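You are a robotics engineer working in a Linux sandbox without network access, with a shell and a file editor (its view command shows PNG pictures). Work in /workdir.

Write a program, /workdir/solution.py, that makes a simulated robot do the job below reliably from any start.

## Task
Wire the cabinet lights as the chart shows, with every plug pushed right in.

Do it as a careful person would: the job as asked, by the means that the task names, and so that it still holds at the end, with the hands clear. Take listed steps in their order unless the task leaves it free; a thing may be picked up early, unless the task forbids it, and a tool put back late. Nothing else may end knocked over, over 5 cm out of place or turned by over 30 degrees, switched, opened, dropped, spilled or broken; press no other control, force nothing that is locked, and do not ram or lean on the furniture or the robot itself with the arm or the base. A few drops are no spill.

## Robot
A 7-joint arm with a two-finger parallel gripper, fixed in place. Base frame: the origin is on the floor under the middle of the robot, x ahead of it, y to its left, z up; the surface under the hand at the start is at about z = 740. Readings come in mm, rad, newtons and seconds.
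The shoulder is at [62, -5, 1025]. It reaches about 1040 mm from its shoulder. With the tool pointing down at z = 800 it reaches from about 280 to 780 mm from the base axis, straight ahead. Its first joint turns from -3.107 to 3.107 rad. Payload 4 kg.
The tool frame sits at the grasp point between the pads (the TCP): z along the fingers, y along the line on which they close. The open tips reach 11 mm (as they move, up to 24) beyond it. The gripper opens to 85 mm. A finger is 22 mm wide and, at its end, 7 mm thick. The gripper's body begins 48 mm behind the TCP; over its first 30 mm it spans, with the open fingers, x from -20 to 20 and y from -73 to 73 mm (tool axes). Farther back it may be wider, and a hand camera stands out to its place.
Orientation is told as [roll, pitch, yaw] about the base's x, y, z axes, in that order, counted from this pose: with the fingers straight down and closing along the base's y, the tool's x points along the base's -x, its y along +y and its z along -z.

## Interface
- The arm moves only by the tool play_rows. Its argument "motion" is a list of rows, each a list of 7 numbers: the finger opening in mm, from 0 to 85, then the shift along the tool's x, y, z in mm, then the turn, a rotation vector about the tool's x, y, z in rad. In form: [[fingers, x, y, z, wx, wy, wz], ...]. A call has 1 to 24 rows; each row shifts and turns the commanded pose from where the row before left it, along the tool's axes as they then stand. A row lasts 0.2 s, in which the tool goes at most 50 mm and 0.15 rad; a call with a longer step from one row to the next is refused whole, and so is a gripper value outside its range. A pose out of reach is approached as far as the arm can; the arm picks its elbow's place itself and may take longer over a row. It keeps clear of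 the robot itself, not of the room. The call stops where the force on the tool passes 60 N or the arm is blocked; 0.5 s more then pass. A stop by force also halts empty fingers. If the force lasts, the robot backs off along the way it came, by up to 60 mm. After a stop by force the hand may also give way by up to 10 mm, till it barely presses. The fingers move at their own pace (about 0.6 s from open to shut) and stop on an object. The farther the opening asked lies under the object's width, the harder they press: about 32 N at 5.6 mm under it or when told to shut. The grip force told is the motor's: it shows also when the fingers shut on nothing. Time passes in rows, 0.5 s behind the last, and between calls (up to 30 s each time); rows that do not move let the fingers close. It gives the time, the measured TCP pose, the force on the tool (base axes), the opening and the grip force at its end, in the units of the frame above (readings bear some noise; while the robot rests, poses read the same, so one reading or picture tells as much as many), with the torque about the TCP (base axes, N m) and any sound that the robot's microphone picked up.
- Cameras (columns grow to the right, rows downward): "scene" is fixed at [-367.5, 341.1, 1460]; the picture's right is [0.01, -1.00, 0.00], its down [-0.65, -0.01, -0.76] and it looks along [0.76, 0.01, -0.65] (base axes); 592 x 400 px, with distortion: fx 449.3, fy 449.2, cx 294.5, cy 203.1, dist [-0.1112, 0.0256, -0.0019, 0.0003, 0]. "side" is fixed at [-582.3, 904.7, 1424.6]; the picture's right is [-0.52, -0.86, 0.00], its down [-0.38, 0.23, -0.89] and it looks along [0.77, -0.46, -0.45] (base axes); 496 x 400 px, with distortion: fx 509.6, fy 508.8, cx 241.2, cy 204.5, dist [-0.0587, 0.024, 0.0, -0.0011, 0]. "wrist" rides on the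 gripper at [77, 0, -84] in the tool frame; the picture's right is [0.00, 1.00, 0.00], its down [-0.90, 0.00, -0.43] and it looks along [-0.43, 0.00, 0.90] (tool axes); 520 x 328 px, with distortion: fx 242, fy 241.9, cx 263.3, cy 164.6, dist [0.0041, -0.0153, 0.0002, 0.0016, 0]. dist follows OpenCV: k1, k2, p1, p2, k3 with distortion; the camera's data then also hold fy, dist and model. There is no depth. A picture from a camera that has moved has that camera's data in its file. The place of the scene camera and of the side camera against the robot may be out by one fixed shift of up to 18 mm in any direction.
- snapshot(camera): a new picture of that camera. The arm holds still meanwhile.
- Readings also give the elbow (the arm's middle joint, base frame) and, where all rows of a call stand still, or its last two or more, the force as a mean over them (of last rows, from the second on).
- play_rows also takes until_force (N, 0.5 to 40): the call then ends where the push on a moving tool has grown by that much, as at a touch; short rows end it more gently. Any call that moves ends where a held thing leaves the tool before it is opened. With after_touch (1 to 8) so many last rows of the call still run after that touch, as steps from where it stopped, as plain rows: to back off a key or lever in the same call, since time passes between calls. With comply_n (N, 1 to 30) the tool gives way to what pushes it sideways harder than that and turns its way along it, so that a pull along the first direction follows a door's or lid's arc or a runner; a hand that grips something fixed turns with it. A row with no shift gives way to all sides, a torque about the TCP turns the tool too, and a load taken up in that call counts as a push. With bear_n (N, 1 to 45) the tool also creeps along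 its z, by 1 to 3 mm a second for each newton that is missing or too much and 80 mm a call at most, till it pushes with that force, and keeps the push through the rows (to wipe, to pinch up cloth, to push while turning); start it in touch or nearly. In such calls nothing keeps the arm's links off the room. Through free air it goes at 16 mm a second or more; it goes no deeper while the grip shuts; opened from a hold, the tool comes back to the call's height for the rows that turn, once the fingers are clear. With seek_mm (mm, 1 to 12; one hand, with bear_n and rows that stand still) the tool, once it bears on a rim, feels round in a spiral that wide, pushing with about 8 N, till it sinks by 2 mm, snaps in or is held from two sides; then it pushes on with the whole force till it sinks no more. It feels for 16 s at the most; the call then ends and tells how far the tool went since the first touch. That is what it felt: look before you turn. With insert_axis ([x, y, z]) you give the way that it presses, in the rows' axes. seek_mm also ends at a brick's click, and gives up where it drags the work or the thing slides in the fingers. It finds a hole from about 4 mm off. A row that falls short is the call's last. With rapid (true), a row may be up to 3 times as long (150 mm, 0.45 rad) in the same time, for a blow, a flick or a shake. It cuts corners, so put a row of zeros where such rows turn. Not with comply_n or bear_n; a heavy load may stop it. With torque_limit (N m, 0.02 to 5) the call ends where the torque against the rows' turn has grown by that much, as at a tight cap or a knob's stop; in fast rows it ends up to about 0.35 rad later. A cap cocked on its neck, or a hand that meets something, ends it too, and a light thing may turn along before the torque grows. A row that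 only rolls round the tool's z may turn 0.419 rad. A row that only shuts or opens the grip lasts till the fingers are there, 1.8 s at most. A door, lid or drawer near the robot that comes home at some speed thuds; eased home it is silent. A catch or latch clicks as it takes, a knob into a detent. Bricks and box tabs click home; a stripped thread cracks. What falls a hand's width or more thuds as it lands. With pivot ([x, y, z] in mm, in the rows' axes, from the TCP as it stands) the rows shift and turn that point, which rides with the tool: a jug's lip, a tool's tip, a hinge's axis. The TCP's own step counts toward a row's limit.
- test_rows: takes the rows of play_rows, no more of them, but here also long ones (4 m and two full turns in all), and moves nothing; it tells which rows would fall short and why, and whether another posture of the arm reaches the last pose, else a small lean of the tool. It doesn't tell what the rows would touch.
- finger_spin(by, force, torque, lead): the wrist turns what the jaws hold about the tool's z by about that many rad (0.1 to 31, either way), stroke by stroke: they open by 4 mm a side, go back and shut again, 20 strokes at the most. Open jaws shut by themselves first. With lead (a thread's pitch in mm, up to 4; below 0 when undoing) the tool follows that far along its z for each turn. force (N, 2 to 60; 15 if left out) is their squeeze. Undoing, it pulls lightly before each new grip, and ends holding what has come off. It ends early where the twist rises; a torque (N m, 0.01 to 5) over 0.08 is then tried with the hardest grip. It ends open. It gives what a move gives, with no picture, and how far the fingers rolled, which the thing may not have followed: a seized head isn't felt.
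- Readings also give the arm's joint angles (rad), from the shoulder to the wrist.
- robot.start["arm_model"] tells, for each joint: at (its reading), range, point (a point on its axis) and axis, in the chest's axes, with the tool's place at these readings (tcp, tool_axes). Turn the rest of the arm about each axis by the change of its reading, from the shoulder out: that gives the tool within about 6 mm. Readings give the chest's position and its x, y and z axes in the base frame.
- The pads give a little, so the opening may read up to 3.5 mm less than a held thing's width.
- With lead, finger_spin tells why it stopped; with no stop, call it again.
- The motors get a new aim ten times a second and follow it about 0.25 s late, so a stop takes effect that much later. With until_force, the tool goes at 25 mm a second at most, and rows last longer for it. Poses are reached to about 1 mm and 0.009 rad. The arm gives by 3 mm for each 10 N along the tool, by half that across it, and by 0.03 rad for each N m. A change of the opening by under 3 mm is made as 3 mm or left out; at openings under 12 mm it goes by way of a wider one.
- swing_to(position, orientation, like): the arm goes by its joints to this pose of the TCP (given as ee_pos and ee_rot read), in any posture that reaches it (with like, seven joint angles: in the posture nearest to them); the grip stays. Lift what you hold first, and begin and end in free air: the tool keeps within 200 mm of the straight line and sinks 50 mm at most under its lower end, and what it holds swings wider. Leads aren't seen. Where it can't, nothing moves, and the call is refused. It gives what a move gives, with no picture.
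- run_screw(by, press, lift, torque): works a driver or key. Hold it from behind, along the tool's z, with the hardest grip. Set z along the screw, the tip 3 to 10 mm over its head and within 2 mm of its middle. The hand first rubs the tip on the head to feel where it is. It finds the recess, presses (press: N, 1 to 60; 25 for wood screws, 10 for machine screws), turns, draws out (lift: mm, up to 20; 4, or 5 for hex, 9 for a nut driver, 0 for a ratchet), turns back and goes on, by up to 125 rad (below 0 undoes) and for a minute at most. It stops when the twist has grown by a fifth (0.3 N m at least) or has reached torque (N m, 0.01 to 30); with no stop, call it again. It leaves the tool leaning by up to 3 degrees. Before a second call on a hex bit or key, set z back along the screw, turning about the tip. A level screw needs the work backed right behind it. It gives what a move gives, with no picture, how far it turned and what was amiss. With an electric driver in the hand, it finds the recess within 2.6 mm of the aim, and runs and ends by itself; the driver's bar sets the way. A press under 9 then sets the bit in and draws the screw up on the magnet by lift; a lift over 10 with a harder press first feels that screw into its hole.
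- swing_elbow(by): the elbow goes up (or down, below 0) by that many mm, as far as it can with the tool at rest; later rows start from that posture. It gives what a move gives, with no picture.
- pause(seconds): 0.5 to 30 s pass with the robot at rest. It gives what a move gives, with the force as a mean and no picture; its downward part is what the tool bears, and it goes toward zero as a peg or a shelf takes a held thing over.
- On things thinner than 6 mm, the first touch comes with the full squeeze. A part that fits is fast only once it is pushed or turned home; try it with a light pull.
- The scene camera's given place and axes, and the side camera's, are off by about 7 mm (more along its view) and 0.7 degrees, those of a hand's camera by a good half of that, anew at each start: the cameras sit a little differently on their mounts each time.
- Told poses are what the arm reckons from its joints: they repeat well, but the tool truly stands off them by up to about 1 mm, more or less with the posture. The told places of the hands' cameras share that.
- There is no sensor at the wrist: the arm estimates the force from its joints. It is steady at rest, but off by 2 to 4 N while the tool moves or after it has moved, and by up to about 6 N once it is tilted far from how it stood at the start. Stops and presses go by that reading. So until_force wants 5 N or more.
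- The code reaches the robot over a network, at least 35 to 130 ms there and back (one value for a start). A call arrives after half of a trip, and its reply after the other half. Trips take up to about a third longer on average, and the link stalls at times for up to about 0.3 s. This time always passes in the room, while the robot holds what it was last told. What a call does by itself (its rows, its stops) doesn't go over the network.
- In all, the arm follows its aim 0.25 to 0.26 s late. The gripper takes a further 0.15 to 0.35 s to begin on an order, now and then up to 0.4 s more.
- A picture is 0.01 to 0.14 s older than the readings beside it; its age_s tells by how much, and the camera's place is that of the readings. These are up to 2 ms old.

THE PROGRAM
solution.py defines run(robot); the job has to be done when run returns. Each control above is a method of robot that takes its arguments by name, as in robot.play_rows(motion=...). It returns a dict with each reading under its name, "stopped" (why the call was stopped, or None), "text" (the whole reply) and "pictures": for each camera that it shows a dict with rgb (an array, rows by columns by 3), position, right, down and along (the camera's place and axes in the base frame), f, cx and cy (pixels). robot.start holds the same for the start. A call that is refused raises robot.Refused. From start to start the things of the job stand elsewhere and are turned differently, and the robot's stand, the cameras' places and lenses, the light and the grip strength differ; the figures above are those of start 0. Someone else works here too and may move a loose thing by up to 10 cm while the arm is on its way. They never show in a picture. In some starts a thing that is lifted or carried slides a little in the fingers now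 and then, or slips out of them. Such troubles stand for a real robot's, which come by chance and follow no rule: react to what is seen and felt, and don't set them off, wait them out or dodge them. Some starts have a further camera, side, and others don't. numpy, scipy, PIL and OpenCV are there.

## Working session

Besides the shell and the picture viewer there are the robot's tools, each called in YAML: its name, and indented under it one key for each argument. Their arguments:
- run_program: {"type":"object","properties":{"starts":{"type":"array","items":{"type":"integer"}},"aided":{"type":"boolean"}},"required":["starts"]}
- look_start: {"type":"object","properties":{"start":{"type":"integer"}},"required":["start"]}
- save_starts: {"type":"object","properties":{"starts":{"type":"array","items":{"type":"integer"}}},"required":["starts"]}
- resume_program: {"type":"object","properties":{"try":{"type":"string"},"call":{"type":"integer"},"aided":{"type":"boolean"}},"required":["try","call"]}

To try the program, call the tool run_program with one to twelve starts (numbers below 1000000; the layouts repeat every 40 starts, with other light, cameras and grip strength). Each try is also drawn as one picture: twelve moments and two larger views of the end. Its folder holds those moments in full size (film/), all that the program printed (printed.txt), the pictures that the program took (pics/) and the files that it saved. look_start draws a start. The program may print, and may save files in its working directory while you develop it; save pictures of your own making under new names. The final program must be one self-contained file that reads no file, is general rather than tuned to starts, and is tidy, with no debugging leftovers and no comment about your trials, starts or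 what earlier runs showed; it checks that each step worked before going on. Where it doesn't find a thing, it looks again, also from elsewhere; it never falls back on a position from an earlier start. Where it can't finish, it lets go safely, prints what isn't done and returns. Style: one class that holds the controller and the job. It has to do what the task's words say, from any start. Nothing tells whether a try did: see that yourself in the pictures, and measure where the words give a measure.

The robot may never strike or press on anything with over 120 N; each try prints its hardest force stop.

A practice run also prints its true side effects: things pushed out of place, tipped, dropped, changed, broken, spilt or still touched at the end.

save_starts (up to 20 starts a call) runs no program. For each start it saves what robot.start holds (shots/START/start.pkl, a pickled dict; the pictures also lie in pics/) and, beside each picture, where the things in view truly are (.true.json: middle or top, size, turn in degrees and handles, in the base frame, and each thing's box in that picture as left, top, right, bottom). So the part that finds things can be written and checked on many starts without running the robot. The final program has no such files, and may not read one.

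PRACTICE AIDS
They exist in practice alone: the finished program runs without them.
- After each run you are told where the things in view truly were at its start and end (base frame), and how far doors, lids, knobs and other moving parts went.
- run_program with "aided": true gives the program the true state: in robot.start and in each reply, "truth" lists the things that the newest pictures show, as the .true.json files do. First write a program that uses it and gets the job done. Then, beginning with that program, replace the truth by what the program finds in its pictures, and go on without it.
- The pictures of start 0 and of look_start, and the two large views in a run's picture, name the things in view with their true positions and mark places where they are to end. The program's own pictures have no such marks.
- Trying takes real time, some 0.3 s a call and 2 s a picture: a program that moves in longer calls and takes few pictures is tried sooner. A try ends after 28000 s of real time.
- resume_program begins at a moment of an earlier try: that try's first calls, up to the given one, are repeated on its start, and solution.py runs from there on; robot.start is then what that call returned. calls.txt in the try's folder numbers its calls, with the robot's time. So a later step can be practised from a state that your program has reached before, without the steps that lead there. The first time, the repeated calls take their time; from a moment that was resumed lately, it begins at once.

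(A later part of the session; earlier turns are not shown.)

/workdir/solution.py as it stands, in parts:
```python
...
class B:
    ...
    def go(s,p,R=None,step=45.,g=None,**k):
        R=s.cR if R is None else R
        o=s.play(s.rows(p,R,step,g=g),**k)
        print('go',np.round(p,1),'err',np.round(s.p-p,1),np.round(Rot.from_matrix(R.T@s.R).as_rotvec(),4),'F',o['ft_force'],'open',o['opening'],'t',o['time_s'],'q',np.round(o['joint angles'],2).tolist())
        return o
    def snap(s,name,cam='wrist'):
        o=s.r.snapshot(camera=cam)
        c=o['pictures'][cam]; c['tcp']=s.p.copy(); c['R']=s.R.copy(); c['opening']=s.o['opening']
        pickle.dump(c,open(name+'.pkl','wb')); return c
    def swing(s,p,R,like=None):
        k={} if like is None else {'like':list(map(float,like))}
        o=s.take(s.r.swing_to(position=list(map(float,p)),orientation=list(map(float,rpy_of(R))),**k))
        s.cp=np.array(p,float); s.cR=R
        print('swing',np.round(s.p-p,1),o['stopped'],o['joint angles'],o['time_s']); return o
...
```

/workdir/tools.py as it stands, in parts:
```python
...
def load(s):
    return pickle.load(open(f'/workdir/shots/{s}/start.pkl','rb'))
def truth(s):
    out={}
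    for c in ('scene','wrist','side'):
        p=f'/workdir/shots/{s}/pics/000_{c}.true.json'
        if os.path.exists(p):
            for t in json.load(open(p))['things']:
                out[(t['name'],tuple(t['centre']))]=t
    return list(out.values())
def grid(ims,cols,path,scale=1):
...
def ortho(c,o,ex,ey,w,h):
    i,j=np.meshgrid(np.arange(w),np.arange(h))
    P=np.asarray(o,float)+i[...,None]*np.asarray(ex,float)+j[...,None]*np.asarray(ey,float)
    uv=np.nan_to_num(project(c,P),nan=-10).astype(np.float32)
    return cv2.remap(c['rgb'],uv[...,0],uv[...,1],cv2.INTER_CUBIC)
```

```bash
cd /workdir; d=$(ls -d runs/* | tail -1); cut -c1-420 $d/printed.txt | head -3; python3 -c "
from tools import *
import glob
d=sorted(glob.glob('runs/*'))[-1]+'/'
ims=[]
for n,ax in ((0,1),(3,1),(1,0)):
    c=pickle.load(open(d+'g%d.pkl'%n,'rb'));R=c['R']
    ims.append(ortho(c,c['tcp']-R[:,ax]*90-R[:,2]*130,R[:,ax]/3,R[:,2]/3,640,540).copy())
    for y in range(0,540,30): cv2.putText(ims[-1],str(y//3-130),(10,y+4),0,.4,(255,0,0),1);cv2.line(ims[-1],(0,y),(8,y),(255,0,0))
    for x in range(0,640,60): cv2.putText(ims[-1],str(x//3-90),(x,520),0,.4,(255,0,0),1);cv2.line(ims[-1],(x,525),(x,540),(255,0,0))
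grid(ims,3,'tmp/b.png',1)
"; ls $d/film
```

```text
swing [-0.4 -0.4 -0.4] None [0.106, 0.719, -0.723, 1.124, -2.688, -1.45, -0.555] 13.6
{'stopped': None, 'text': 'every row is in reach', 'every row is in reach': '', 'truth': [{'name': 'black light lead', 'centre': [101.0, 456.0, 743.0], 'corners': [[131.0, 546.0, 747.0], [45.0, 397.0, 741.0], [71.0, 381.0, 742.0], [169.0, 522.0, 747.0]], 'top_z': 747.0}, {'name': 'black light plug', 'centre': [143.0, 564.0, 747.0], 'size': [14.0, 14.0, 48.0], 'yaw': -32.0, 'tilt': 90, 'foot_top_z': [740.0, 754.0]}, {
{'stopped': None, 'text': 'would fall short: row 1 (row 1: joint 4 at its end (1 is at the shoulder); short by 487.0 mm and 0.0 rad; no clear posture reaches the last pose from here)', 'would fall short': 'row 1 (row 1: joint 4 at its end (1 is at the shoulder); short by 487.0 mm and 0.0 rad; no clear posture reaches the last pose from here)', 'truth': [{'name': 'black light lead', 'centre': [101.0, 456.0, 743.0], 'c
00_0s.png
01_14s.png
02_21s.png
03_21s.png
04_24s.png
05_30s.png
06_30s.png
07_31s.png
08_36s.png
09_36s.png
10_36s.png
11_37s.png
```

View /workdir/tmp/b.png

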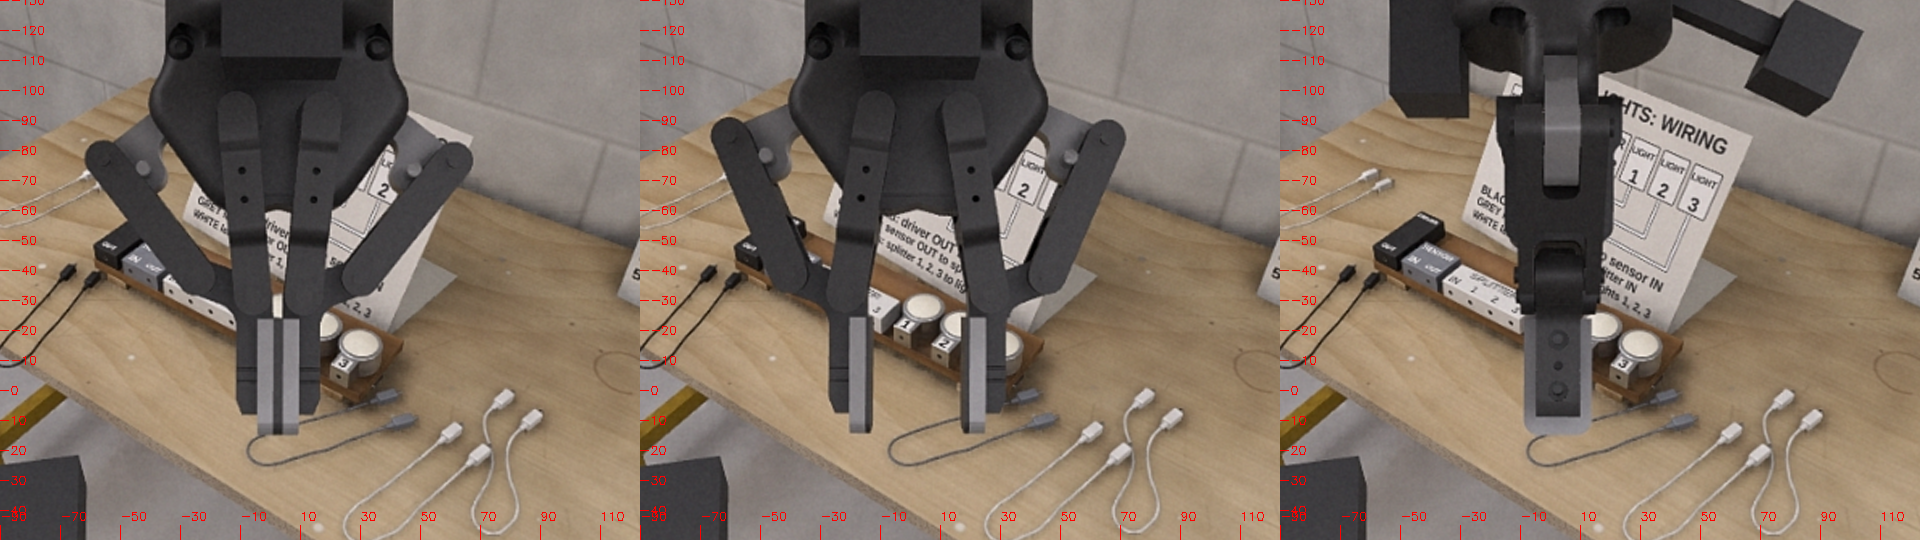

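```bash
cd /workdir
cat > core.py <<'E'
"""Wires the cabinet lights as the chart shows.

Units are mm, rad and N. The board frame has s along the socket faces (from the
driver's socket toward the lights), d in the direction of plugging in, and z up.
"""
import cv2
import numpy as np
from scipy.optimize import least_squares
from scipy.spatial.transform import Rotation

TABLE = 740.0
SOCKET_Z = TABLE + 50
UNIT_TOP = TABLE + 64
SOCKETS = {"driver OUT": 0, "sensor IN": 51, "sensor OUT": 87, "splitter IN": 129,
           "splitter 1": 165, "splitter 2": 201, "splitter 3": 237,
           "light 1": 286, "light 2": 347, "light 3": 408}
UP = np.array([0.0, 0.0, 1.0])
TOOL_DOWN = np.diag([-1.0, 1.0, -1.0])
CAMERA_IN_TOOL = np.array([77.0, 0.0, -84.0])
WIDE = 85.0


class Unfinished(Exception):
    """A step could not be carried out."""


class LightWiring:
    """The controller and the job."""

    def __init__(self, robot):
        self.robot = robot
        self.note(robot.start)
        self.aim, self.aim_axes = self.tcp, self.axes
        self.opening = WIDE
        self.mount_error = np.zeros(6)
        self.origin, self.heading = np.zeros(3), 0.0

    # ---------------------------------------------------------------- geometry

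    @staticmethod
    def way(heading):
        return np.array([np.cos(heading), np.sin(heading), 0.0])

    @staticmethod
    def attitude(heading, pitch=0.0, roll=0.0):
        """Tool axes with the camera behind, and the fingers leaning toward the heading."""
        return Rotation.from_euler("ZYX", [heading, -pitch, roll]).as_matrix() @ TOOL_DOWN

    def board_axes(self):
        return np.array([self.way(self.heading - np.pi / 2), self.way(self.heading), UP])

    def from_board(self, points):
        return self.origin + np.asarray(points, float) @ self.board_axes()

    def to_board(self, points):
        return (np.asarray(points, float) - self.origin) @ self.board_axes().T

    @staticmethod
    def tip_reach(opening):
        """How far the finger tips stand beyond the TCP."""
        return np.sqrt(57.0 ** 2 - (opening / 2 - 6) ** 2) - 33

    # ------------------------------------------------------------------ motion

    def note(self, reply):
        self.reply = reply
        self.tcp = np.array(reply["ee_pos"], float)
        self.axes = Rotation.from_euler("xyz", reply["ee_rot"]).as_matrix() @ TOOL_DOWN
        self.force = np.array(reply.get("mean force", reply["ft_force"]), float)
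        return reply

    @staticmethod
    def rows_between(start, start_axes, goal, goal_axes, opening, step, turn):
        shift = np.asarray(goal, float) - start
        spin = Rotation.from_matrix(start_axes.T @ goal_axes).as_rotvec()
        n = max(1, int(np.ceil(max(np.linalg.norm(shift) / step, np.linalg.norm(spin) / turn))))
        rows = []
        for i in range(n):
            axes = start_axes @ Rotation.from_rotvec(spin * i / n).as_matrix()
            rows.append([float(x) for x in (opening, *(axes.T @ shift / n), *(spin / n))])
        return rows

    def move(self, goal, axes=None, opening=None, step=40.0, turn=0.14, slack=8.0, **options):
        """Goes straight to a pose; tells whether the tool got there."""
        axes = self.aim_axes if axes is None else axes
        self.opening = self.opening if opening is None else opening
        rows = self.rows_between(self.aim, self.aim_axes, goal, axes, self.opening, step, turn)
        for first in range(0, len(rows), 24):
            part = rows[first:first + 24]
            reply = self.note(self.robot.play_rows(motion=part, **options))
            for row in part:
                self.aim = self.aim + self.aim_axes @ row[1:4]
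                self.aim_axes = self.aim_axes @ Rotation.from_rotvec(row[4:]).as_matrix()
            turned = Rotation.from_matrix(self.axes.T @ self.aim_axes).magnitude()
            if reply["stopped"] or np.linalg.norm(self.tcp - self.aim) > slack or turned > 0.06:
                self.aim, self.aim_axes = self.tcp, self.axes
                return False
        return True

    def swing(self, goal, axes):
        """Goes by the joints to a posture with the wrist flipped, where joint 7 has room."""
        azimuth = np.arctan2(goal[1], goal[0])
        like = [azimuth - 0.3, 0.6, -0.45, 1.3, 0.35 - np.pi, -1.3, 0.0]
        angles = Rotation.from_matrix(axes @ TOOL_DOWN).as_euler("xyz")
        try:
            self.note(self.robot.swing_to(position=[float(x) for x in goal],
                                          orientation=[float(x) for x in angles],
                                          like=[float(x) for x in like]))
        except self.robot.Refused:
            return False
        arrived = not self.reply["stopped"] and np.linalg.norm(self.tcp - goal) < 5
        self.aim, self.aim_axes = (np.array(goal), axes) if arrived else (self.tcp, self.axes)
        return arrived

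    # ----------------------------------------------------------------- cameras

    def look(self, camera="wrist"):
        picture = dict(self.robot.snapshot(camera=camera)["pictures"][camera])
        if camera != "wrist":
            return picture
        picture["hand"] = (self.tcp, self.axes, self.reply["opening"])
        return self.corrected(picture, self.mount_error)

    @staticmethod
    def corrected(picture, error):
        """The picture with its camera shifted and turned in the camera's own axes."""
        axes = np.array([picture["right"], picture["down"], picture["along"]]).T
        right, down, along = (axes @ Rotation.from_rotvec(error[3:]).as_matrix()).T
        return dict(picture, position=picture["position"] + axes @ error[:3],
                    right=right, down=down, along=along)

    @staticmethod
    def project(picture, points):
        """Pixels of points in the base frame; far outside the picture if out of view."""
        offset = np.asarray(points, float) - picture["position"]
        depth = np.maximum(offset @ picture["along"], 1e-3)
        x, y = offset @ picture["right"] / depth, offset @ picture["down"] / depth
        k1, k2, p1, p2, k3 = picture.get("dist", np.zeros(5))
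        square = x * x + y * y
        r2 = np.minimum(square, 2.2)
        gain = 1 + k1 * r2 + k2 * r2 ** 2 + k3 * r2 ** 3
        u = picture["f"] * (x * gain + 2 * p1 * x * y + p2 * (r2 + 2 * x * x)) + picture["cx"]
        v = (picture.get("fy", picture["f"]) * (y * gain + p1 * (r2 + 2 * y * y) + 2 * p2 * x * y)
             + picture["cy"])
        return np.where((square < 6)[..., None], np.stack([u, v], -1), -999.0)

    def free_view(self, picture, margin=4.0):
        """1 where the fingers don't cover the picture."""
        free = np.ones(picture["rgb"].shape[:2], np.uint8)
        if "hand" in picture:
            tcp, axes, opening = picture["hand"]
            tip, y = self.tip_reach(opening), opening / 2
            pieces = [(11, y, y + 14, tip - 42, tip), (15, y - 3, y + 32, tip - 54, tip - 36),
                      (18, y - 14, 80, tip - 64, tip - 50)]
            for half, inner, outer, top, bottom in pieces:
                for side in (-1, 1):
                    corners = [(a, side * b, c) for a in (-half - margin, half + margin)
                               for b in (inner - margin, outer + margin)
                               for c in (top, bottom + margin)]
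                    pixels = self.project(picture, tcp + np.array(corners) @ axes.T)
                    cv2.fillConvexPoly(free, cv2.convexHull(pixels.astype(np.int32)), 0)
        return free

    def sample(self, picture, points, image=None):
        """The picture's colours (or another image's values) at a grid of points."""
        image = picture["rgb"] if image is None else image
        pixels = self.project(picture, points).astype(np.float32)
        return cv2.remap(image.astype(np.float32), pixels[..., 0], pixels[..., 1], cv2.INTER_LINEAR)

    @staticmethod
    def grid(first, second, third):
        """Points with columns along the first coordinate and rows along the other that varies."""
        a, b, c = np.meshgrid(first, second, third, indexing="ij")
        points = np.stack([a, b, c], -1)
        return np.swapaxes(points.reshape(len(first), -1, 3), 0, 1)

    # ------------------------------------------------------- finding the board

    @staticmethod
    def tones(rgb):
        """Log brightness and warmth of colours."""
        rgb = rgb + 8.0
        return np.log(rgb.mean(-1)), (rgb[..., 0] - rgb[..., 2]) / rgb.sum(-1)

    @staticmethod
    def board_pattern(s, d):
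        """Brightness and warmth of the board's top, as seen from above."""
        tone = np.full(s.shape + (2,), (-0.35, 0.2), np.float32)
        tone[(s > -28) & (s < 441) & (d > 0) & (d < 120)] = (-0.9, 0.3)
        tone[(abs(s) < 23) & (d > 0) & (d < 110)] = (-1.5, 0.0)
        tone[(abs(s - 69) < 33) & (d > 0) & (d < 55)] = (-0.55, -0.04)
        tone[(abs(s - 183) < 68) & (d > 0) & (d < 46)] = (0.0, 0.0)
        for light in (286, 347, 408):
            radius = np.hypot(s - light, d - 55)
            tone[(radius < 28) | ((abs(s - light) < 13) & (d > 0) & (d < 55))] = (-0.35, 0.0)
            tone[radius < 23] = (0.0, 0.04)
        return tone

    def match_board(self, picture, centre, span, headings, cell):
        """The best (score, origin, heading) of the board within span of a centre."""
        xs, ys = (np.arange(c - span - 260, c + span + 260, cell) for c in centre[:2])
        tones = self.tones(self.sample(picture, self.grid(xs, ys, [UNIT_TOP])))
        n = int(260 / cell)
        y, x = np.mgrid[-n:n + 1, -n:n + 1] * cell
        best = (-1.0, np.zeros(3), 0.0)
        for heading in headings:
            s = x * np.sin(heading) - y * np.cos(heading) + 205
            d = x * np.cos(heading) + y * np.sin(heading) + 55
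            mask = ((s > -35) & (s < 448) & (d > -8) & (d < 112)).astype(np.float32)
            pattern, score = self.board_pattern(s, d), 0
            for k, (tone, noise) in enumerate(zip(tones, (0.1, 0.02))):
                weight = (pattern[..., k] - pattern[..., k][mask > 0].mean()) * mask
                spread = (cv2.filter2D(tone * tone, -1, mask)
                          - cv2.filter2D(tone, -1, mask) ** 2 / mask.sum())
                score = score + (cv2.filter2D(tone, -1, weight / np.linalg.norm(weight))
                                 / np.sqrt(np.maximum(spread, 0) + mask.sum() * noise ** 2) / 2)
            row, column = np.unravel_index(score.argmax(), score.shape)
            if score.max() > best[0]:
                origin = (np.array([xs[column], ys[row], 0.0]) - 55 * self.way(heading)
                          - 205 * self.way(heading - np.pi / 2))
                best = (float(score.max()), origin, heading)
        return best

    def find_board(self):
        """Finds the board roughly with the fixed cameras, then from above with the wrist's."""
        headings = np.radians(np.arange(-90, 91, 3))
        pictures = self.robot.start["pictures"]
        fixed = [name for name in pictures if name != "wrist"]
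        for azimuth in (None, -0.6, 0.0, 0.6, 1.2):
            if azimuth is not None:
                self.swing(400 * self.way(azimuth) + 1120 * UP, self.attitude(azimuth))
                pictures = {name: self.look(name) for name in fixed + ["wrist"]}
            score = 0
            for name in sorted(pictures, key=lambda name: name == "wrist"):
                if score < 0.6:
                    match = self.match_board(pictures[name], (300, 0), 600, headings, 4.0)
                    if match[0] > score:
                        score, self.origin, self.heading = match
            if score < 0.45:
                continue
            axes = self.attitude(self.heading)
            if not any(self.swing(self.from_board([s, -50, 1090]), axes) for s in (205, 100, 300)):
                continue
            self.move(self.from_board([205, -10, 1000]), axes)
            near = self.heading + np.radians(np.arange(-6, 6.1, 0.75))
            score, self.origin, self.heading = self.match_board(
                self.look(), self.from_board([205, 55, 0]), 100, near, 2.0)
            if score > 0.55:
                return
        raise Unfinished("the board with the lights was not found")

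    def find_hole(self, picture, s, span, free):
        """The pixel of the socket's hole near s, or None where it doesn't show."""
        cell = 0.25
        steps = np.arange(-span - 5, span + 5 + cell / 2, cell)
        points = self.from_board(self.grid(s + steps, [0.0], SOCKET_Z + steps))
        light = np.log(self.sample(picture, points).mean(-1) + 8)
        y, x = np.mgrid[-20:21, -20:21] * cell
        radius, sector = np.hypot(x, y), np.floor(np.arctan2(y, x) / (np.pi / 3)) % 6
        rim = (radius > 3.1) & (radius < 4.0)

        def mean(mask):
            return cv2.filter2D(light, -1, (mask / mask.sum()).astype(np.float32))

        middle = mean(radius < 2.6)
        weakest = np.min([mean(rim & (sector == k)) for k in range(6)], 0) - middle
        response = cv2.GaussianBlur(mean(rim) - middle, (0, 0), 1.5)
        weakest[:20], weakest[-20:], weakest[:, :20], weakest[:, -20:] = -1, -1, -1, -1
        row, column = np.unravel_index(weakest.argmax(), weakest.shape)
        window = np.s_[row - 6:row + 7, column - 6:column + 7]
        around = points[row - 18:row + 19, column - 18:column + 19]
        if weakest.max() < 0.12 or self.sample(picture, around, free).min() < 0.99:
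            return None
        weight = np.maximum(response[window] - 0.8 * response[window].max(), 0)
        centre = (points[window] * weight[..., None]).sum((0, 1)) / weight.sum()
        return self.project(picture, centre)

    def fit_sockets(self, pictures, span):
        """Fits the board's pose and the wrist camera's mounting error to the holes seen."""
        sightings = []
        for picture in pictures:
            true = self.corrected(picture, self.mount_error)
            free = self.free_view(true)
            for s in SOCKETS.values():
                sight = self.to_board(true["position"]) - (s, 0, SOCKET_Z)
                if -sight[1] > 0.45 * np.linalg.norm(sight) and np.linalg.norm(sight) < 260:
                    pixel = self.find_hole(true, s, span, free)
                    if pixel is not None:
                        sightings.append((picture, s, pixel))

        def misses(x):
            self.origin, self.heading = np.array([x[0], x[1], 0.0]), x[2]
            off = [self.project(self.corrected(picture, x[3:]), self.from_board([s, 0, SOCKET_Z]))
                   - pixel for picture, s, pixel in sightings]
            return np.concatenate([np.ravel(off), x[3:6] / 8, x[6:] / 0.015])

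        start = np.r_[self.origin[:2], self.heading, self.mount_error]
        if len(sightings) < 12:
            return 0
        fit = least_squares(misses, start, loss="soft_l1", x_scale="jac")
        off = np.linalg.norm(misses(fit.x)[:-6].reshape(-1, 2), axis=1)
        self.mount_error = fit.x[3:]
        self.log("fit", len(off), np.round(np.percentile(off, [50, 90, 100]), 2), fit.x.round(3))
        return int((off < 3).sum())

    def measure_board(self):
        """Looks at the sockets from several sides, which also calibrates the wrist camera."""
        views = [(30, -70, 95, 0.0, 0.5), (50, -45, 100, -0.8, 0.3), (180, -45, 115, 0.0, 0.0),
                 (200, -70, 95, 0.0, 0.55), (350, -45, 100, 0.8, 0.3), (370, -70, 95, 0.0, 0.5)]
        pictures = []
        for shift in (0, 25):
            self.mount_error = np.zeros(6)
            for s, d, height, turn, pitch in views:
                if self.move(self.from_board([s + shift, d, TABLE + height]),
                             self.attitude(self.heading + turn, pitch)):
                    pictures.append(self.look())
            if self.fit_sockets(pictures, 10) and self.fit_sockets(pictures, 3) >= 16:
                return
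        raise Unfinished("the sockets were not found")

    def log(self, *words):
        pass
E
cat > mk.sh <<'E'
#!/bin/bash
cat /workdir/core.py /workdir/$1 > /workdir/solution.py
E
chmod +x mk.sh
cat > t_survey.py <<'E'

import pickle
def run(robot):
    J=LightWiring(robot); J.log=print
    J.find_board(); J.measure_board()
    pics=[]
    for s,d,z,pitch in ((-60,20,890,0),(-60,110,890,0),(-190,20,930,0.2),(205,-120,930,0),(470,20,890,0),(470,110,890,0.1),(600,-20,930,0.25)):
        p=J.from_board([s,d,z])
        r=np.hypot(p[0]-60,p[1])
        if r>700: p[:2]=[60,0]+(p[:2]-[60,0])*700/r
        ok=J.move(p,J.attitude(J.heading,pitch))
        if not ok: print('short',s,d,np.round(J.tcp-p),J.reply['joint angles'])
        pics.append(J.look())
    print(J.reply['joint angles'])
    pickle.dump(dict(origin=J.origin,heading=J.heading,mount=J.mount_error,pics=pics),open('survey.pkl','wb'))
E
./mk.sh t_survey.py
```

```text
(no output)
```

run_program:
  starts: [0,5,7,11]

```text
start 0: the program ran to its end; ended at 49 s after 28 calls; force stops 0; side effects: none; picture: runs/008_start0/film.png
truly, at the start (base frame, mm): black light lead middle [165.0, 384.0, 743.0]; black light plug middle [187.0, 499.0, 747.0], turned -22.0 degrees; black light plug middle [228.0, 482.0, 747.0], turned -22.0 degrees; grey light lead middle [638.0, 120.0, 743.0]; grey light plug middle [708.0, 213.0, 747.0], turned -48.0 degrees; grey light plug middle [737.0, 180.0, 747.0], turned -48.0 degrees; white light lead middle [185.0, 526.0, 743.0]; white light plug middle [264.0, 583.0, 747.0], turned -38.0 degrees; white light plug middle [299.0, 557.0, 747.0], turned -38.0 degrees; white light lead middle [638.0, 8.0, 743.0]; white light plug middle [700.0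, 106.0, 747.0], turned -43.0 degrees; white light plug middle [732.0, 76.0, 747.0], turned -43.0 degrees; white light lead middle [777.0, -72.0, 743.0]; white light plug middle [827.0, 33.0, 747.0], turned -37.0 degrees; white light plug middle [863.0, 6.0, 747.0], turned -37.0 degrees; wiring chart middle [557.0, 614.0, 873.0], turned -46.0 degrees
truly, at the end (base frame, mm): black light lead middle [165.0, 384.0, 743.0]; black light plug middle [187.0, 499.0, 747.0], turned -22.0 degrees; black light plug middle [228.0, 482.0, 747.0], turned -22.0 degrees; grey light lead middle [638.0, 120.0, 743.0]; grey light plug middle [708.0, 213.0, 747.0], turned -48.0 degrees; grey light plug middle [737.0, 180.0, 747.0], turned -48.0 degrees; white light lead middle [185.0, 526.0, 743.0]; white light plug middle [264.0, 583.0, 747.0], turned -38.0 degrees; white light plug middle [299.0, 557.0, 747.0], turned -38.0 degrees; white light lead middle [638.0, 8.0, 743.0]; white light plug middle [700.0, 106.0, 747.0], turned -43.0 degrees; white light plug middle [732.0, 76.0, 747.0], turned -43.0 degrees; white light lead middle [777.0, -72.0, 743.0]; white light plug middle [827.0, 33.0, 747.0], turned -37.0 degrees; white light plug middle [863.0, 6.0, 747.0], turned -37.0 degrees
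fit 20 [0.26 0.63 0.76] [ 2.40459e+02  4.31890e+02  7.82000e-01 -1.35400e+00  1.47000e+00
  3.64200e+00 -1.00000e-03 -3.00000e-03  9.00000e-03]
fit 21 [0.28 0.72 0.76] [ 2.40453e+02  4.31828e+02  7.82000e-01 -1.32700e+00  1.45900e+00
  3.71600e+00 -1.00000e-03 -3.00000e-03  8.00000e-03]
[-0.653, 0.949, -1.192, 1.326, -2.349, -1.18, 0.307]

start 5: the program ran to its end; ended at 49 s after 29 calls; force stops 0; side effects: none; picture: runs/008_start5/film.png
truly, at the start (base frame, mm): black light lead middle [258.0, 700.0, 743.0]; black light plug middle [344.0, 756.0, 747.0], turned -47.0 degrees; black light plug middle [374.0, 724.0, 747.0], turned -47.0 degrees; grey light lead middle [428.0, 201.0, 743.0]; grey light plug middle [539.0, 238.0, 747.0], turned -82.0 degrees; grey light plug middle [544.0, 194.0, 747.0], turned -82.0 degrees; white light lead middle [17.0, 689.0, 743.0]; white light plug middle [50.0, 801.0, 747.0], turned -27.0 degrees; white light plug middle [89.0, 780.0, 747.0], turned -27.0 degrees; white light lead middle [728.0, 176.0, 743.0]; white light plug middle [727.0, 292.0, 747.0], turned -10.0 degrees; white light plug middle [770.0, 284.0, 747.0], turned -10.0 degrees; white light lead middle [698.0, 19.0, 743.0]; white light plug middle [715.0, 134.0, 747.0], turned -20.0 degrees; white light plug middle [757.0, 119.0, 747.0], turned -20.0 degrees
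truly, at the end (base frame, mm): black light lead middle [258.0, 700.0, 743.0]; black light plug middle [344.0, 756.0, 747.0], turned -47.0 degrees; black light plug middle [374.0, 724.0, 747.0], turned -47.0 degrees; grey light lead middle [428.0, 201.0, 743.0]; grey light plug middle [539.0, 238.0, 747.0], turned -82.0 degrees; grey light plug middle [544.0, 194.0, 747.0], turned -82.0 degrees; white light lead middle [17.0, 689.0, 743.0]; white light plug middle [50.0, 801.0, 747.0], turned -27.0 degrees; white light plug middle [89.0, 780.0, 747.0], turned -27.0 degrees; white light lead middle [728.0, 176.0, 743.0]; white light plug middle [727.0, 292.0, 747.0], turned -10.0 degrees; white light plug middle [770.0, 284.0, 747.0], turned -10.0 degrees; white light lead middle [698.0, 19.0, 743.0]; white light plug middle [715.0, 134.0, 747.0], turned -20.0 degrees; white light plug middle [757.0, 119.0, 747.0], turned -20.0 degrees
fit 26 [0.21 0.51 0.65] [ 2.04230e+02  6.08506e+02  7.86000e-01  3.41300e+00  1.15000e-01
  3.46800e+00 -3.00000e-03  0.00000e+00  2.00000e-03]
fit 28 [0.21 0.49 0.67] [ 2.04236e+02  6.08474e+02  7.86000e-01  3.36700e+00  1.24000e-01
  3.47000e+00 -3.00000e-03  1.00000e-03  3.00000e-03]
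[-0.394, 1.145, -1.578, 1.429, -1.927, -1.396, -0.269]

start 7: the program ran to its end; ended at 46 s after 27 calls; force stops 0; side effects: none; picture: runs/008_start7/film.png
truly, at the start (base frame, mm): black light lead middle [390.0, 280.0, 743.0]; black light plug middle [506.0, 283.0, 747.0], turned -99.0 degrees; black light plug middle [499.0, 239.0, 747.0], turned -99.0 degrees; grey light lead middle [417.0, -284.0, 743.0]; grey light plug middle [533.0, -298.0, 747.0], turned -108.0 degrees; grey light plug middle [519.0, -340.0, 747.0], turned -108.0 degrees; white light lead middle [463.0, 300.0, 743.0]; white light plug middle [580.0, 304.0, 747.0], turned -98.0 degrees; white light plug middle [571.0, 261.0, 747.0], turned -98.0 degrees; white light lead middle [510.0, -361.0, 743.0]; white light plug middle [629.0, -368.0, 747.0], turned -123.0 degrees; white light plug middle [606.0, -405.0, 747.0], turned -123.0 degrees; white light lead middle [371.0, -564.0, 743.0]; white light plug middle [477.0, -517.0, 747.0], turned -77.0 degrees; white light plug middle [487.0, -560.0, 747.0], turned -77.0 degrees; wiring chart middle [776.0, 49.0, 873.0], turned -86.0 degrees
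truly, at the end (base frame, mm): black light lead middle [390.0, 280.0, 743.0]; black light plug middle [506.0, 283.0, 747.0], turned -99.0 degrees; black light plug middle [499.0, 239.0, 747.0], turned -99.0 degrees; grey light lead middle [417.0, -284.0, 743.0]; grey light plug middle [533.0, -298.0, 747.0], turned -108.0 degrees; grey light plug middle [519.0, -340.0, 747.0], turned -108.0 degrees; white light lead middle [463.0, 300.0, 743.0]; white light plug middle [580.0, 304.0, 747.0], turned -98.0 degrees; white light plug middle [571.0, 261.0, 747.0], turned -98.0 degrees; white light lead middle [510.0, -361.0, 743.0]; white light plug middle [629.0, -368.0, 747.0], turned -123.0 degrees; white light plug middle [606.0, -405.0, 747.0], turned -123.0 degrees; white light lead middle [371.0, -564.0, 743.0]; white light plug middle [477.0, -517.0, 747.0], turned -77.0 degrees; white light plug middle [487.0, -560.0, 747.0], turned -77.0 degrees
fit 17 [0.54 1.21 2.73] [ 4.25632e+02  1.85913e+02 -1.50000e-02  2.61200e+00 -2.33000e-01
  5.76800e+00 -0.00000e+00 -2.00000e-03  1.60000e-02]
fit 18 [0.51 1.16 2.78] [ 4.25672e+02  1.85921e+02 -1.50000e-02  2.66600e+00 -1.98000e-01
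  5.77800e+00  0.00000e+00 -2.00000e-03  1.60000e-02]
[-1.62, 1.361, -1.911, 1.529, -1.784, -1.66, 0.009]

start 11: the program ran to its end; ended at 51 s after 27 calls; force stops 0; side effects: none; picture: runs/008_start11/film.png
truly, at the start (base frame, mm): black light lead middle [438.0, 199.0, 743.0]; black light plug middle [554.0, 192.0, 747.0], turned -104.0 degrees; black light plug middle [543.0, 149.0, 747.0], turned -104.0 degrees; grey light lead middle [391.0, -420.0, 743.0]; grey light plug middle [491.0, -381.0, 747.0], turned -64.0 degrees; grey light plug middle [510.0, -421.0, 747.0], turned -64.0 degrees; white light lead middle [467.0, 306.0, 743.0]; white light plug middle [583.0, 296.0, 747.0], turned -106.0 degrees; white light plug middle [571.0, 254.0, 747.0], turned -106.0 degrees; white light lead middle [319.0, -468.0, 743.0]; white light plug middle [435.0, -469.0, 747.0], turned -101.0 degrees; white light plug middle [427.0, -512.0, 747.0], turned -101.0 degrees; white light lead middle [291.0, -657.0, 743.0]; white light plug middle [390.0, -597.0, 747.0], turned -69.0 degrees; white light plug middle [406.0, -638.0, 747.0], turned -69.0 degrees
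truly, at the end (base frame, mm): black light lead middle [438.0, 199.0, 743.0]; black light plug middle [554.0, 192.0, 747.0], turned -104.0 degrees; grey light lead middle [391.0, -420.0, 743.0]; grey light plug middle [491.0, -381.0, 747.0], turned -64.0 degrees; grey light plug middle [510.0, -421.0, 747.0], turned -64.0 degrees; white light lead middle [467.0, 306.0, 743.0]; white light plug middle [583.0, 296.0, 747.0], turned -106.0 degrees; white light plug middle [571.0, 254.0, 747.0], turned -106.0 degrees; white light lead middle [319.0, -468.0, 743.0]; white light plug middle [435.0, -469.0, 747.0], turned -101.0 degrees; white light plug middle [427.0, -512.0, 747.0], turned -101.0 degrees; white light lead middle [291.0, -657.0, 743.0]; white light plug middle [390.0, -597.0, 747.0], turned -69.0 degrees; white light plug middle [406.0, -638.0, 747.0], turned -69.0 degrees; wiring chart middle [718.0, -230.0, 873.0], turned -98.0 degrees
fit 17 [0.13 0.2  0.28] [ 4.24896e+02  8.61080e+01 -2.00000e-03 -2.44600e+00 -1.73700e+00
  6.28200e+00 -2.00000e-03 -5.00000e-03 -5.00000e-03]
fit 18 [0.13 0.19 0.27] [ 4.24903e+02  8.61080e+01 -2.00000e-03 -2.43100e+00 -1.72600e+00
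  6.27800e+00 -2.00000e-03 -5.00000e-03 -5.00000e-03]
[-1.583, 1.264, -1.676, 1.157, -1.908, -1.552, 0.368]
```

```bash
cd /workdir
python3 -c "
from tools import *
ims=[]
for s in (5,7,11):
    D=pickle.load(open(f'runs/008_start{s}/survey.pkl','rb'))
    ims+=[D['pics'][k]['rgb'][::-1,::-1] for k in (1,4,6)]
grid(ims,3,'tmp/a.png',1.1)
"
```

```text
(no output)
```

View /workdir/tmp/a.png

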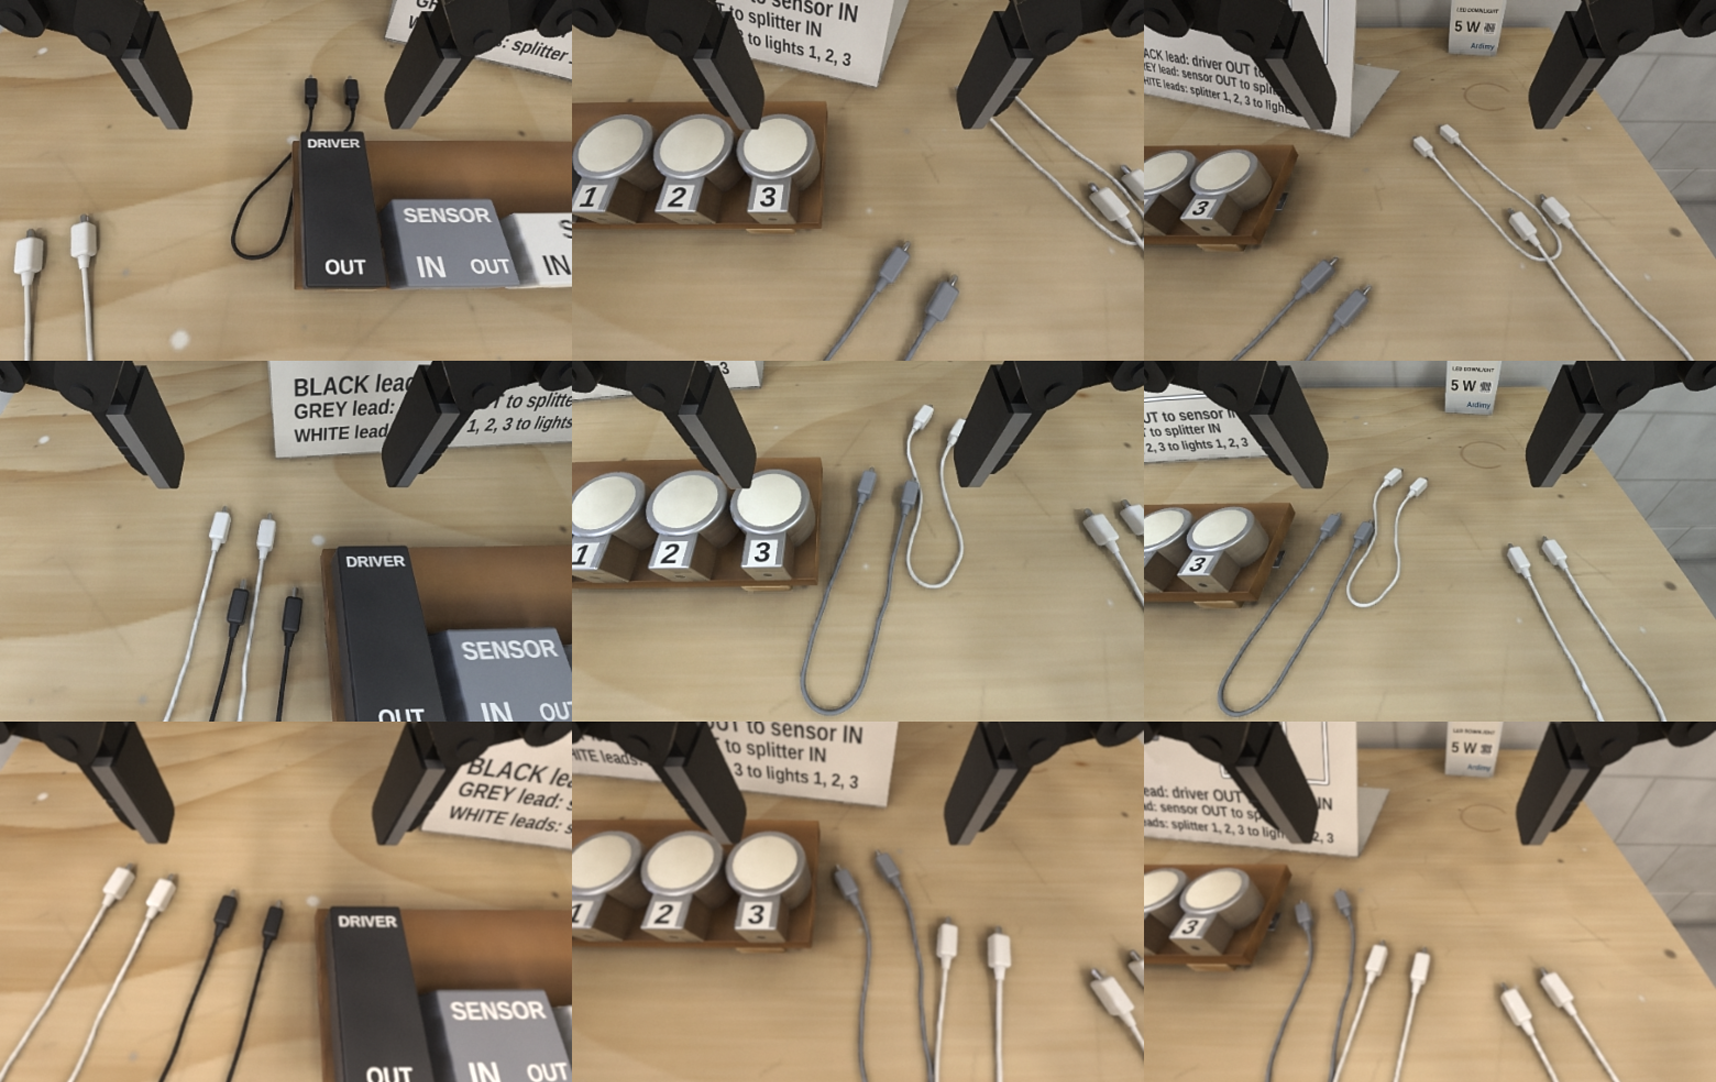

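```bash
cd /workdir; python3 - <<'E'
s=open('core.py').read()
s=s.replace('''WIDE = 85.0
''','''SHOULDER = np.array([60.0, 0.0, 1025.0])
WIDE = 85.0
''')
s=s.replace('''    # ------------------------------------------------------------------ motion
''','''    @staticmethod
    def in_reach(tcp, axes, limit=722.0):
        return 300 < np.linalg.norm(tcp - 309.5 * axes[:, 2] - SHOULDER) < limit

    # ------------------------------------------------------------------ motion
''')
s=s.replace('''    @staticmethod
    def corrected(''','''    def view_pose(self, target, height, heading):
        """A pose from which the wrist camera sees the target, clear of the fingers."""
        outward = np.arctan2(target[1], target[0] - SHOULDER[0])
        swerve = (outward - heading + np.pi) % (2 * np.pi) - np.pi
        for effort in np.arange(0, 1.01, 0.05):
            way, pitch = heading + swerve * min(1, 2 * effort), 0.7 * effort
            axes = self.attitude(way, pitch)
            camera = target - height * np.tan(0.3 + 0.8 * pitch) * self.way(way)
            camera[2] = TABLE + height
            tcp = camera - axes @ CAMERA_IN_TOOL
            if self.in_reach(tcp, axes, 712):
                return tcp, axes
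        axes = self.attitude(heading)
        tcp = SHOULDER + 430 * self.way(outward)
        tcp[2] = TABLE + height - 84
        return tcp, axes

    @staticmethod
    def corrected(''')
open('core.py','w').write(s)
E
cat > t_survey.py <<'E'

import pickle
def run(robot):
    J=LightWiring(robot)
    J.find_board(); J.measure_board()
    pics=[]
    def at(p,h,hd):
        t,R=J.view_pose(np.array(p,float),h,hd)
        if not J.move(t,R): print('short',np.round(J.tcp-t),J.reply['joint angles'])
        pics.append(J.look()); pics[-1]['elbow']=J.reply['elbow']
    J.move(J.tcp+100*UP)
    T=[t for t in robot.start['truth'] if 'plug' in t['name']]
    at(J.from_board([-110,70,TABLE]),320,J.heading)
    for t in T[:1]: at(t['centre'],200,np.radians(t['yaw']+90))
    at(J.from_board([560,70,TABLE]),320,J.heading)
    for t in (T[3],T[-1]): at(t['centre'],200,np.radians(t['yaw']+90))
    pickle.dump(dict(origin=J.origin,heading=J.heading,mount=J.mount_error,pics=pics),open('survey.pkl','wb'))
E
./mk.sh t_survey.py; cat > geo.py <<'E'
from tools import *
B=pickle.load(open('tmp/boards.pkl','rb'))
from scipy.spatial.transform import Rotation
def att(h,p,r): return Rotation.from_euler("ZYX",[h,-p,r]).as_matrix()@np.diag([-1.,1,-1])
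for s in range(40):
    P=[t for t in truth(s) if 'plug' in t['name']]
    out=[]
    for k in range(0,10,2):
        best=(9,9)
        for t in P[k:k+2]:
            for r in (0,.1,.2):
              for p in np.arange(0,.66,.05):
                for sg in (1,-1):
                    R=att(np.radians(t['yaw']+90),p,r*sg)
                    if np.linalg.norm(np.array(t['centre'])-R[:,2]*(309.5+17)-[60,0,1025])<727: best=min(best,(r,round(float(p),2)))
        out.append(best)
    if max(out)>(0,.3): print(s,[o for o in out if o>(0,.3)],end='; ')
E
python3 geo.py
```

```text
1 [(0.2, 0.15)]; 10 [(0, 0.45), (0, 0.45)]; 12 [(0, 0.35)]; 16 [(0, 0.5)]; 22 [(0, 0.5)]; 23 [(0, 0.35), (0, 0.55)]; 25 [(0, 0.35), (0, 0.4)]; 26 [(0, 0.4)]; 27 [(0, 0.5)]; 28 [(0, 0.35)]; 32 [(0.1, 0.3)]; 33 [(0, 0.45)]; 35 [(0, 0.6), (9, 9)]; 39 [(0.2, 0.5)]; 
```

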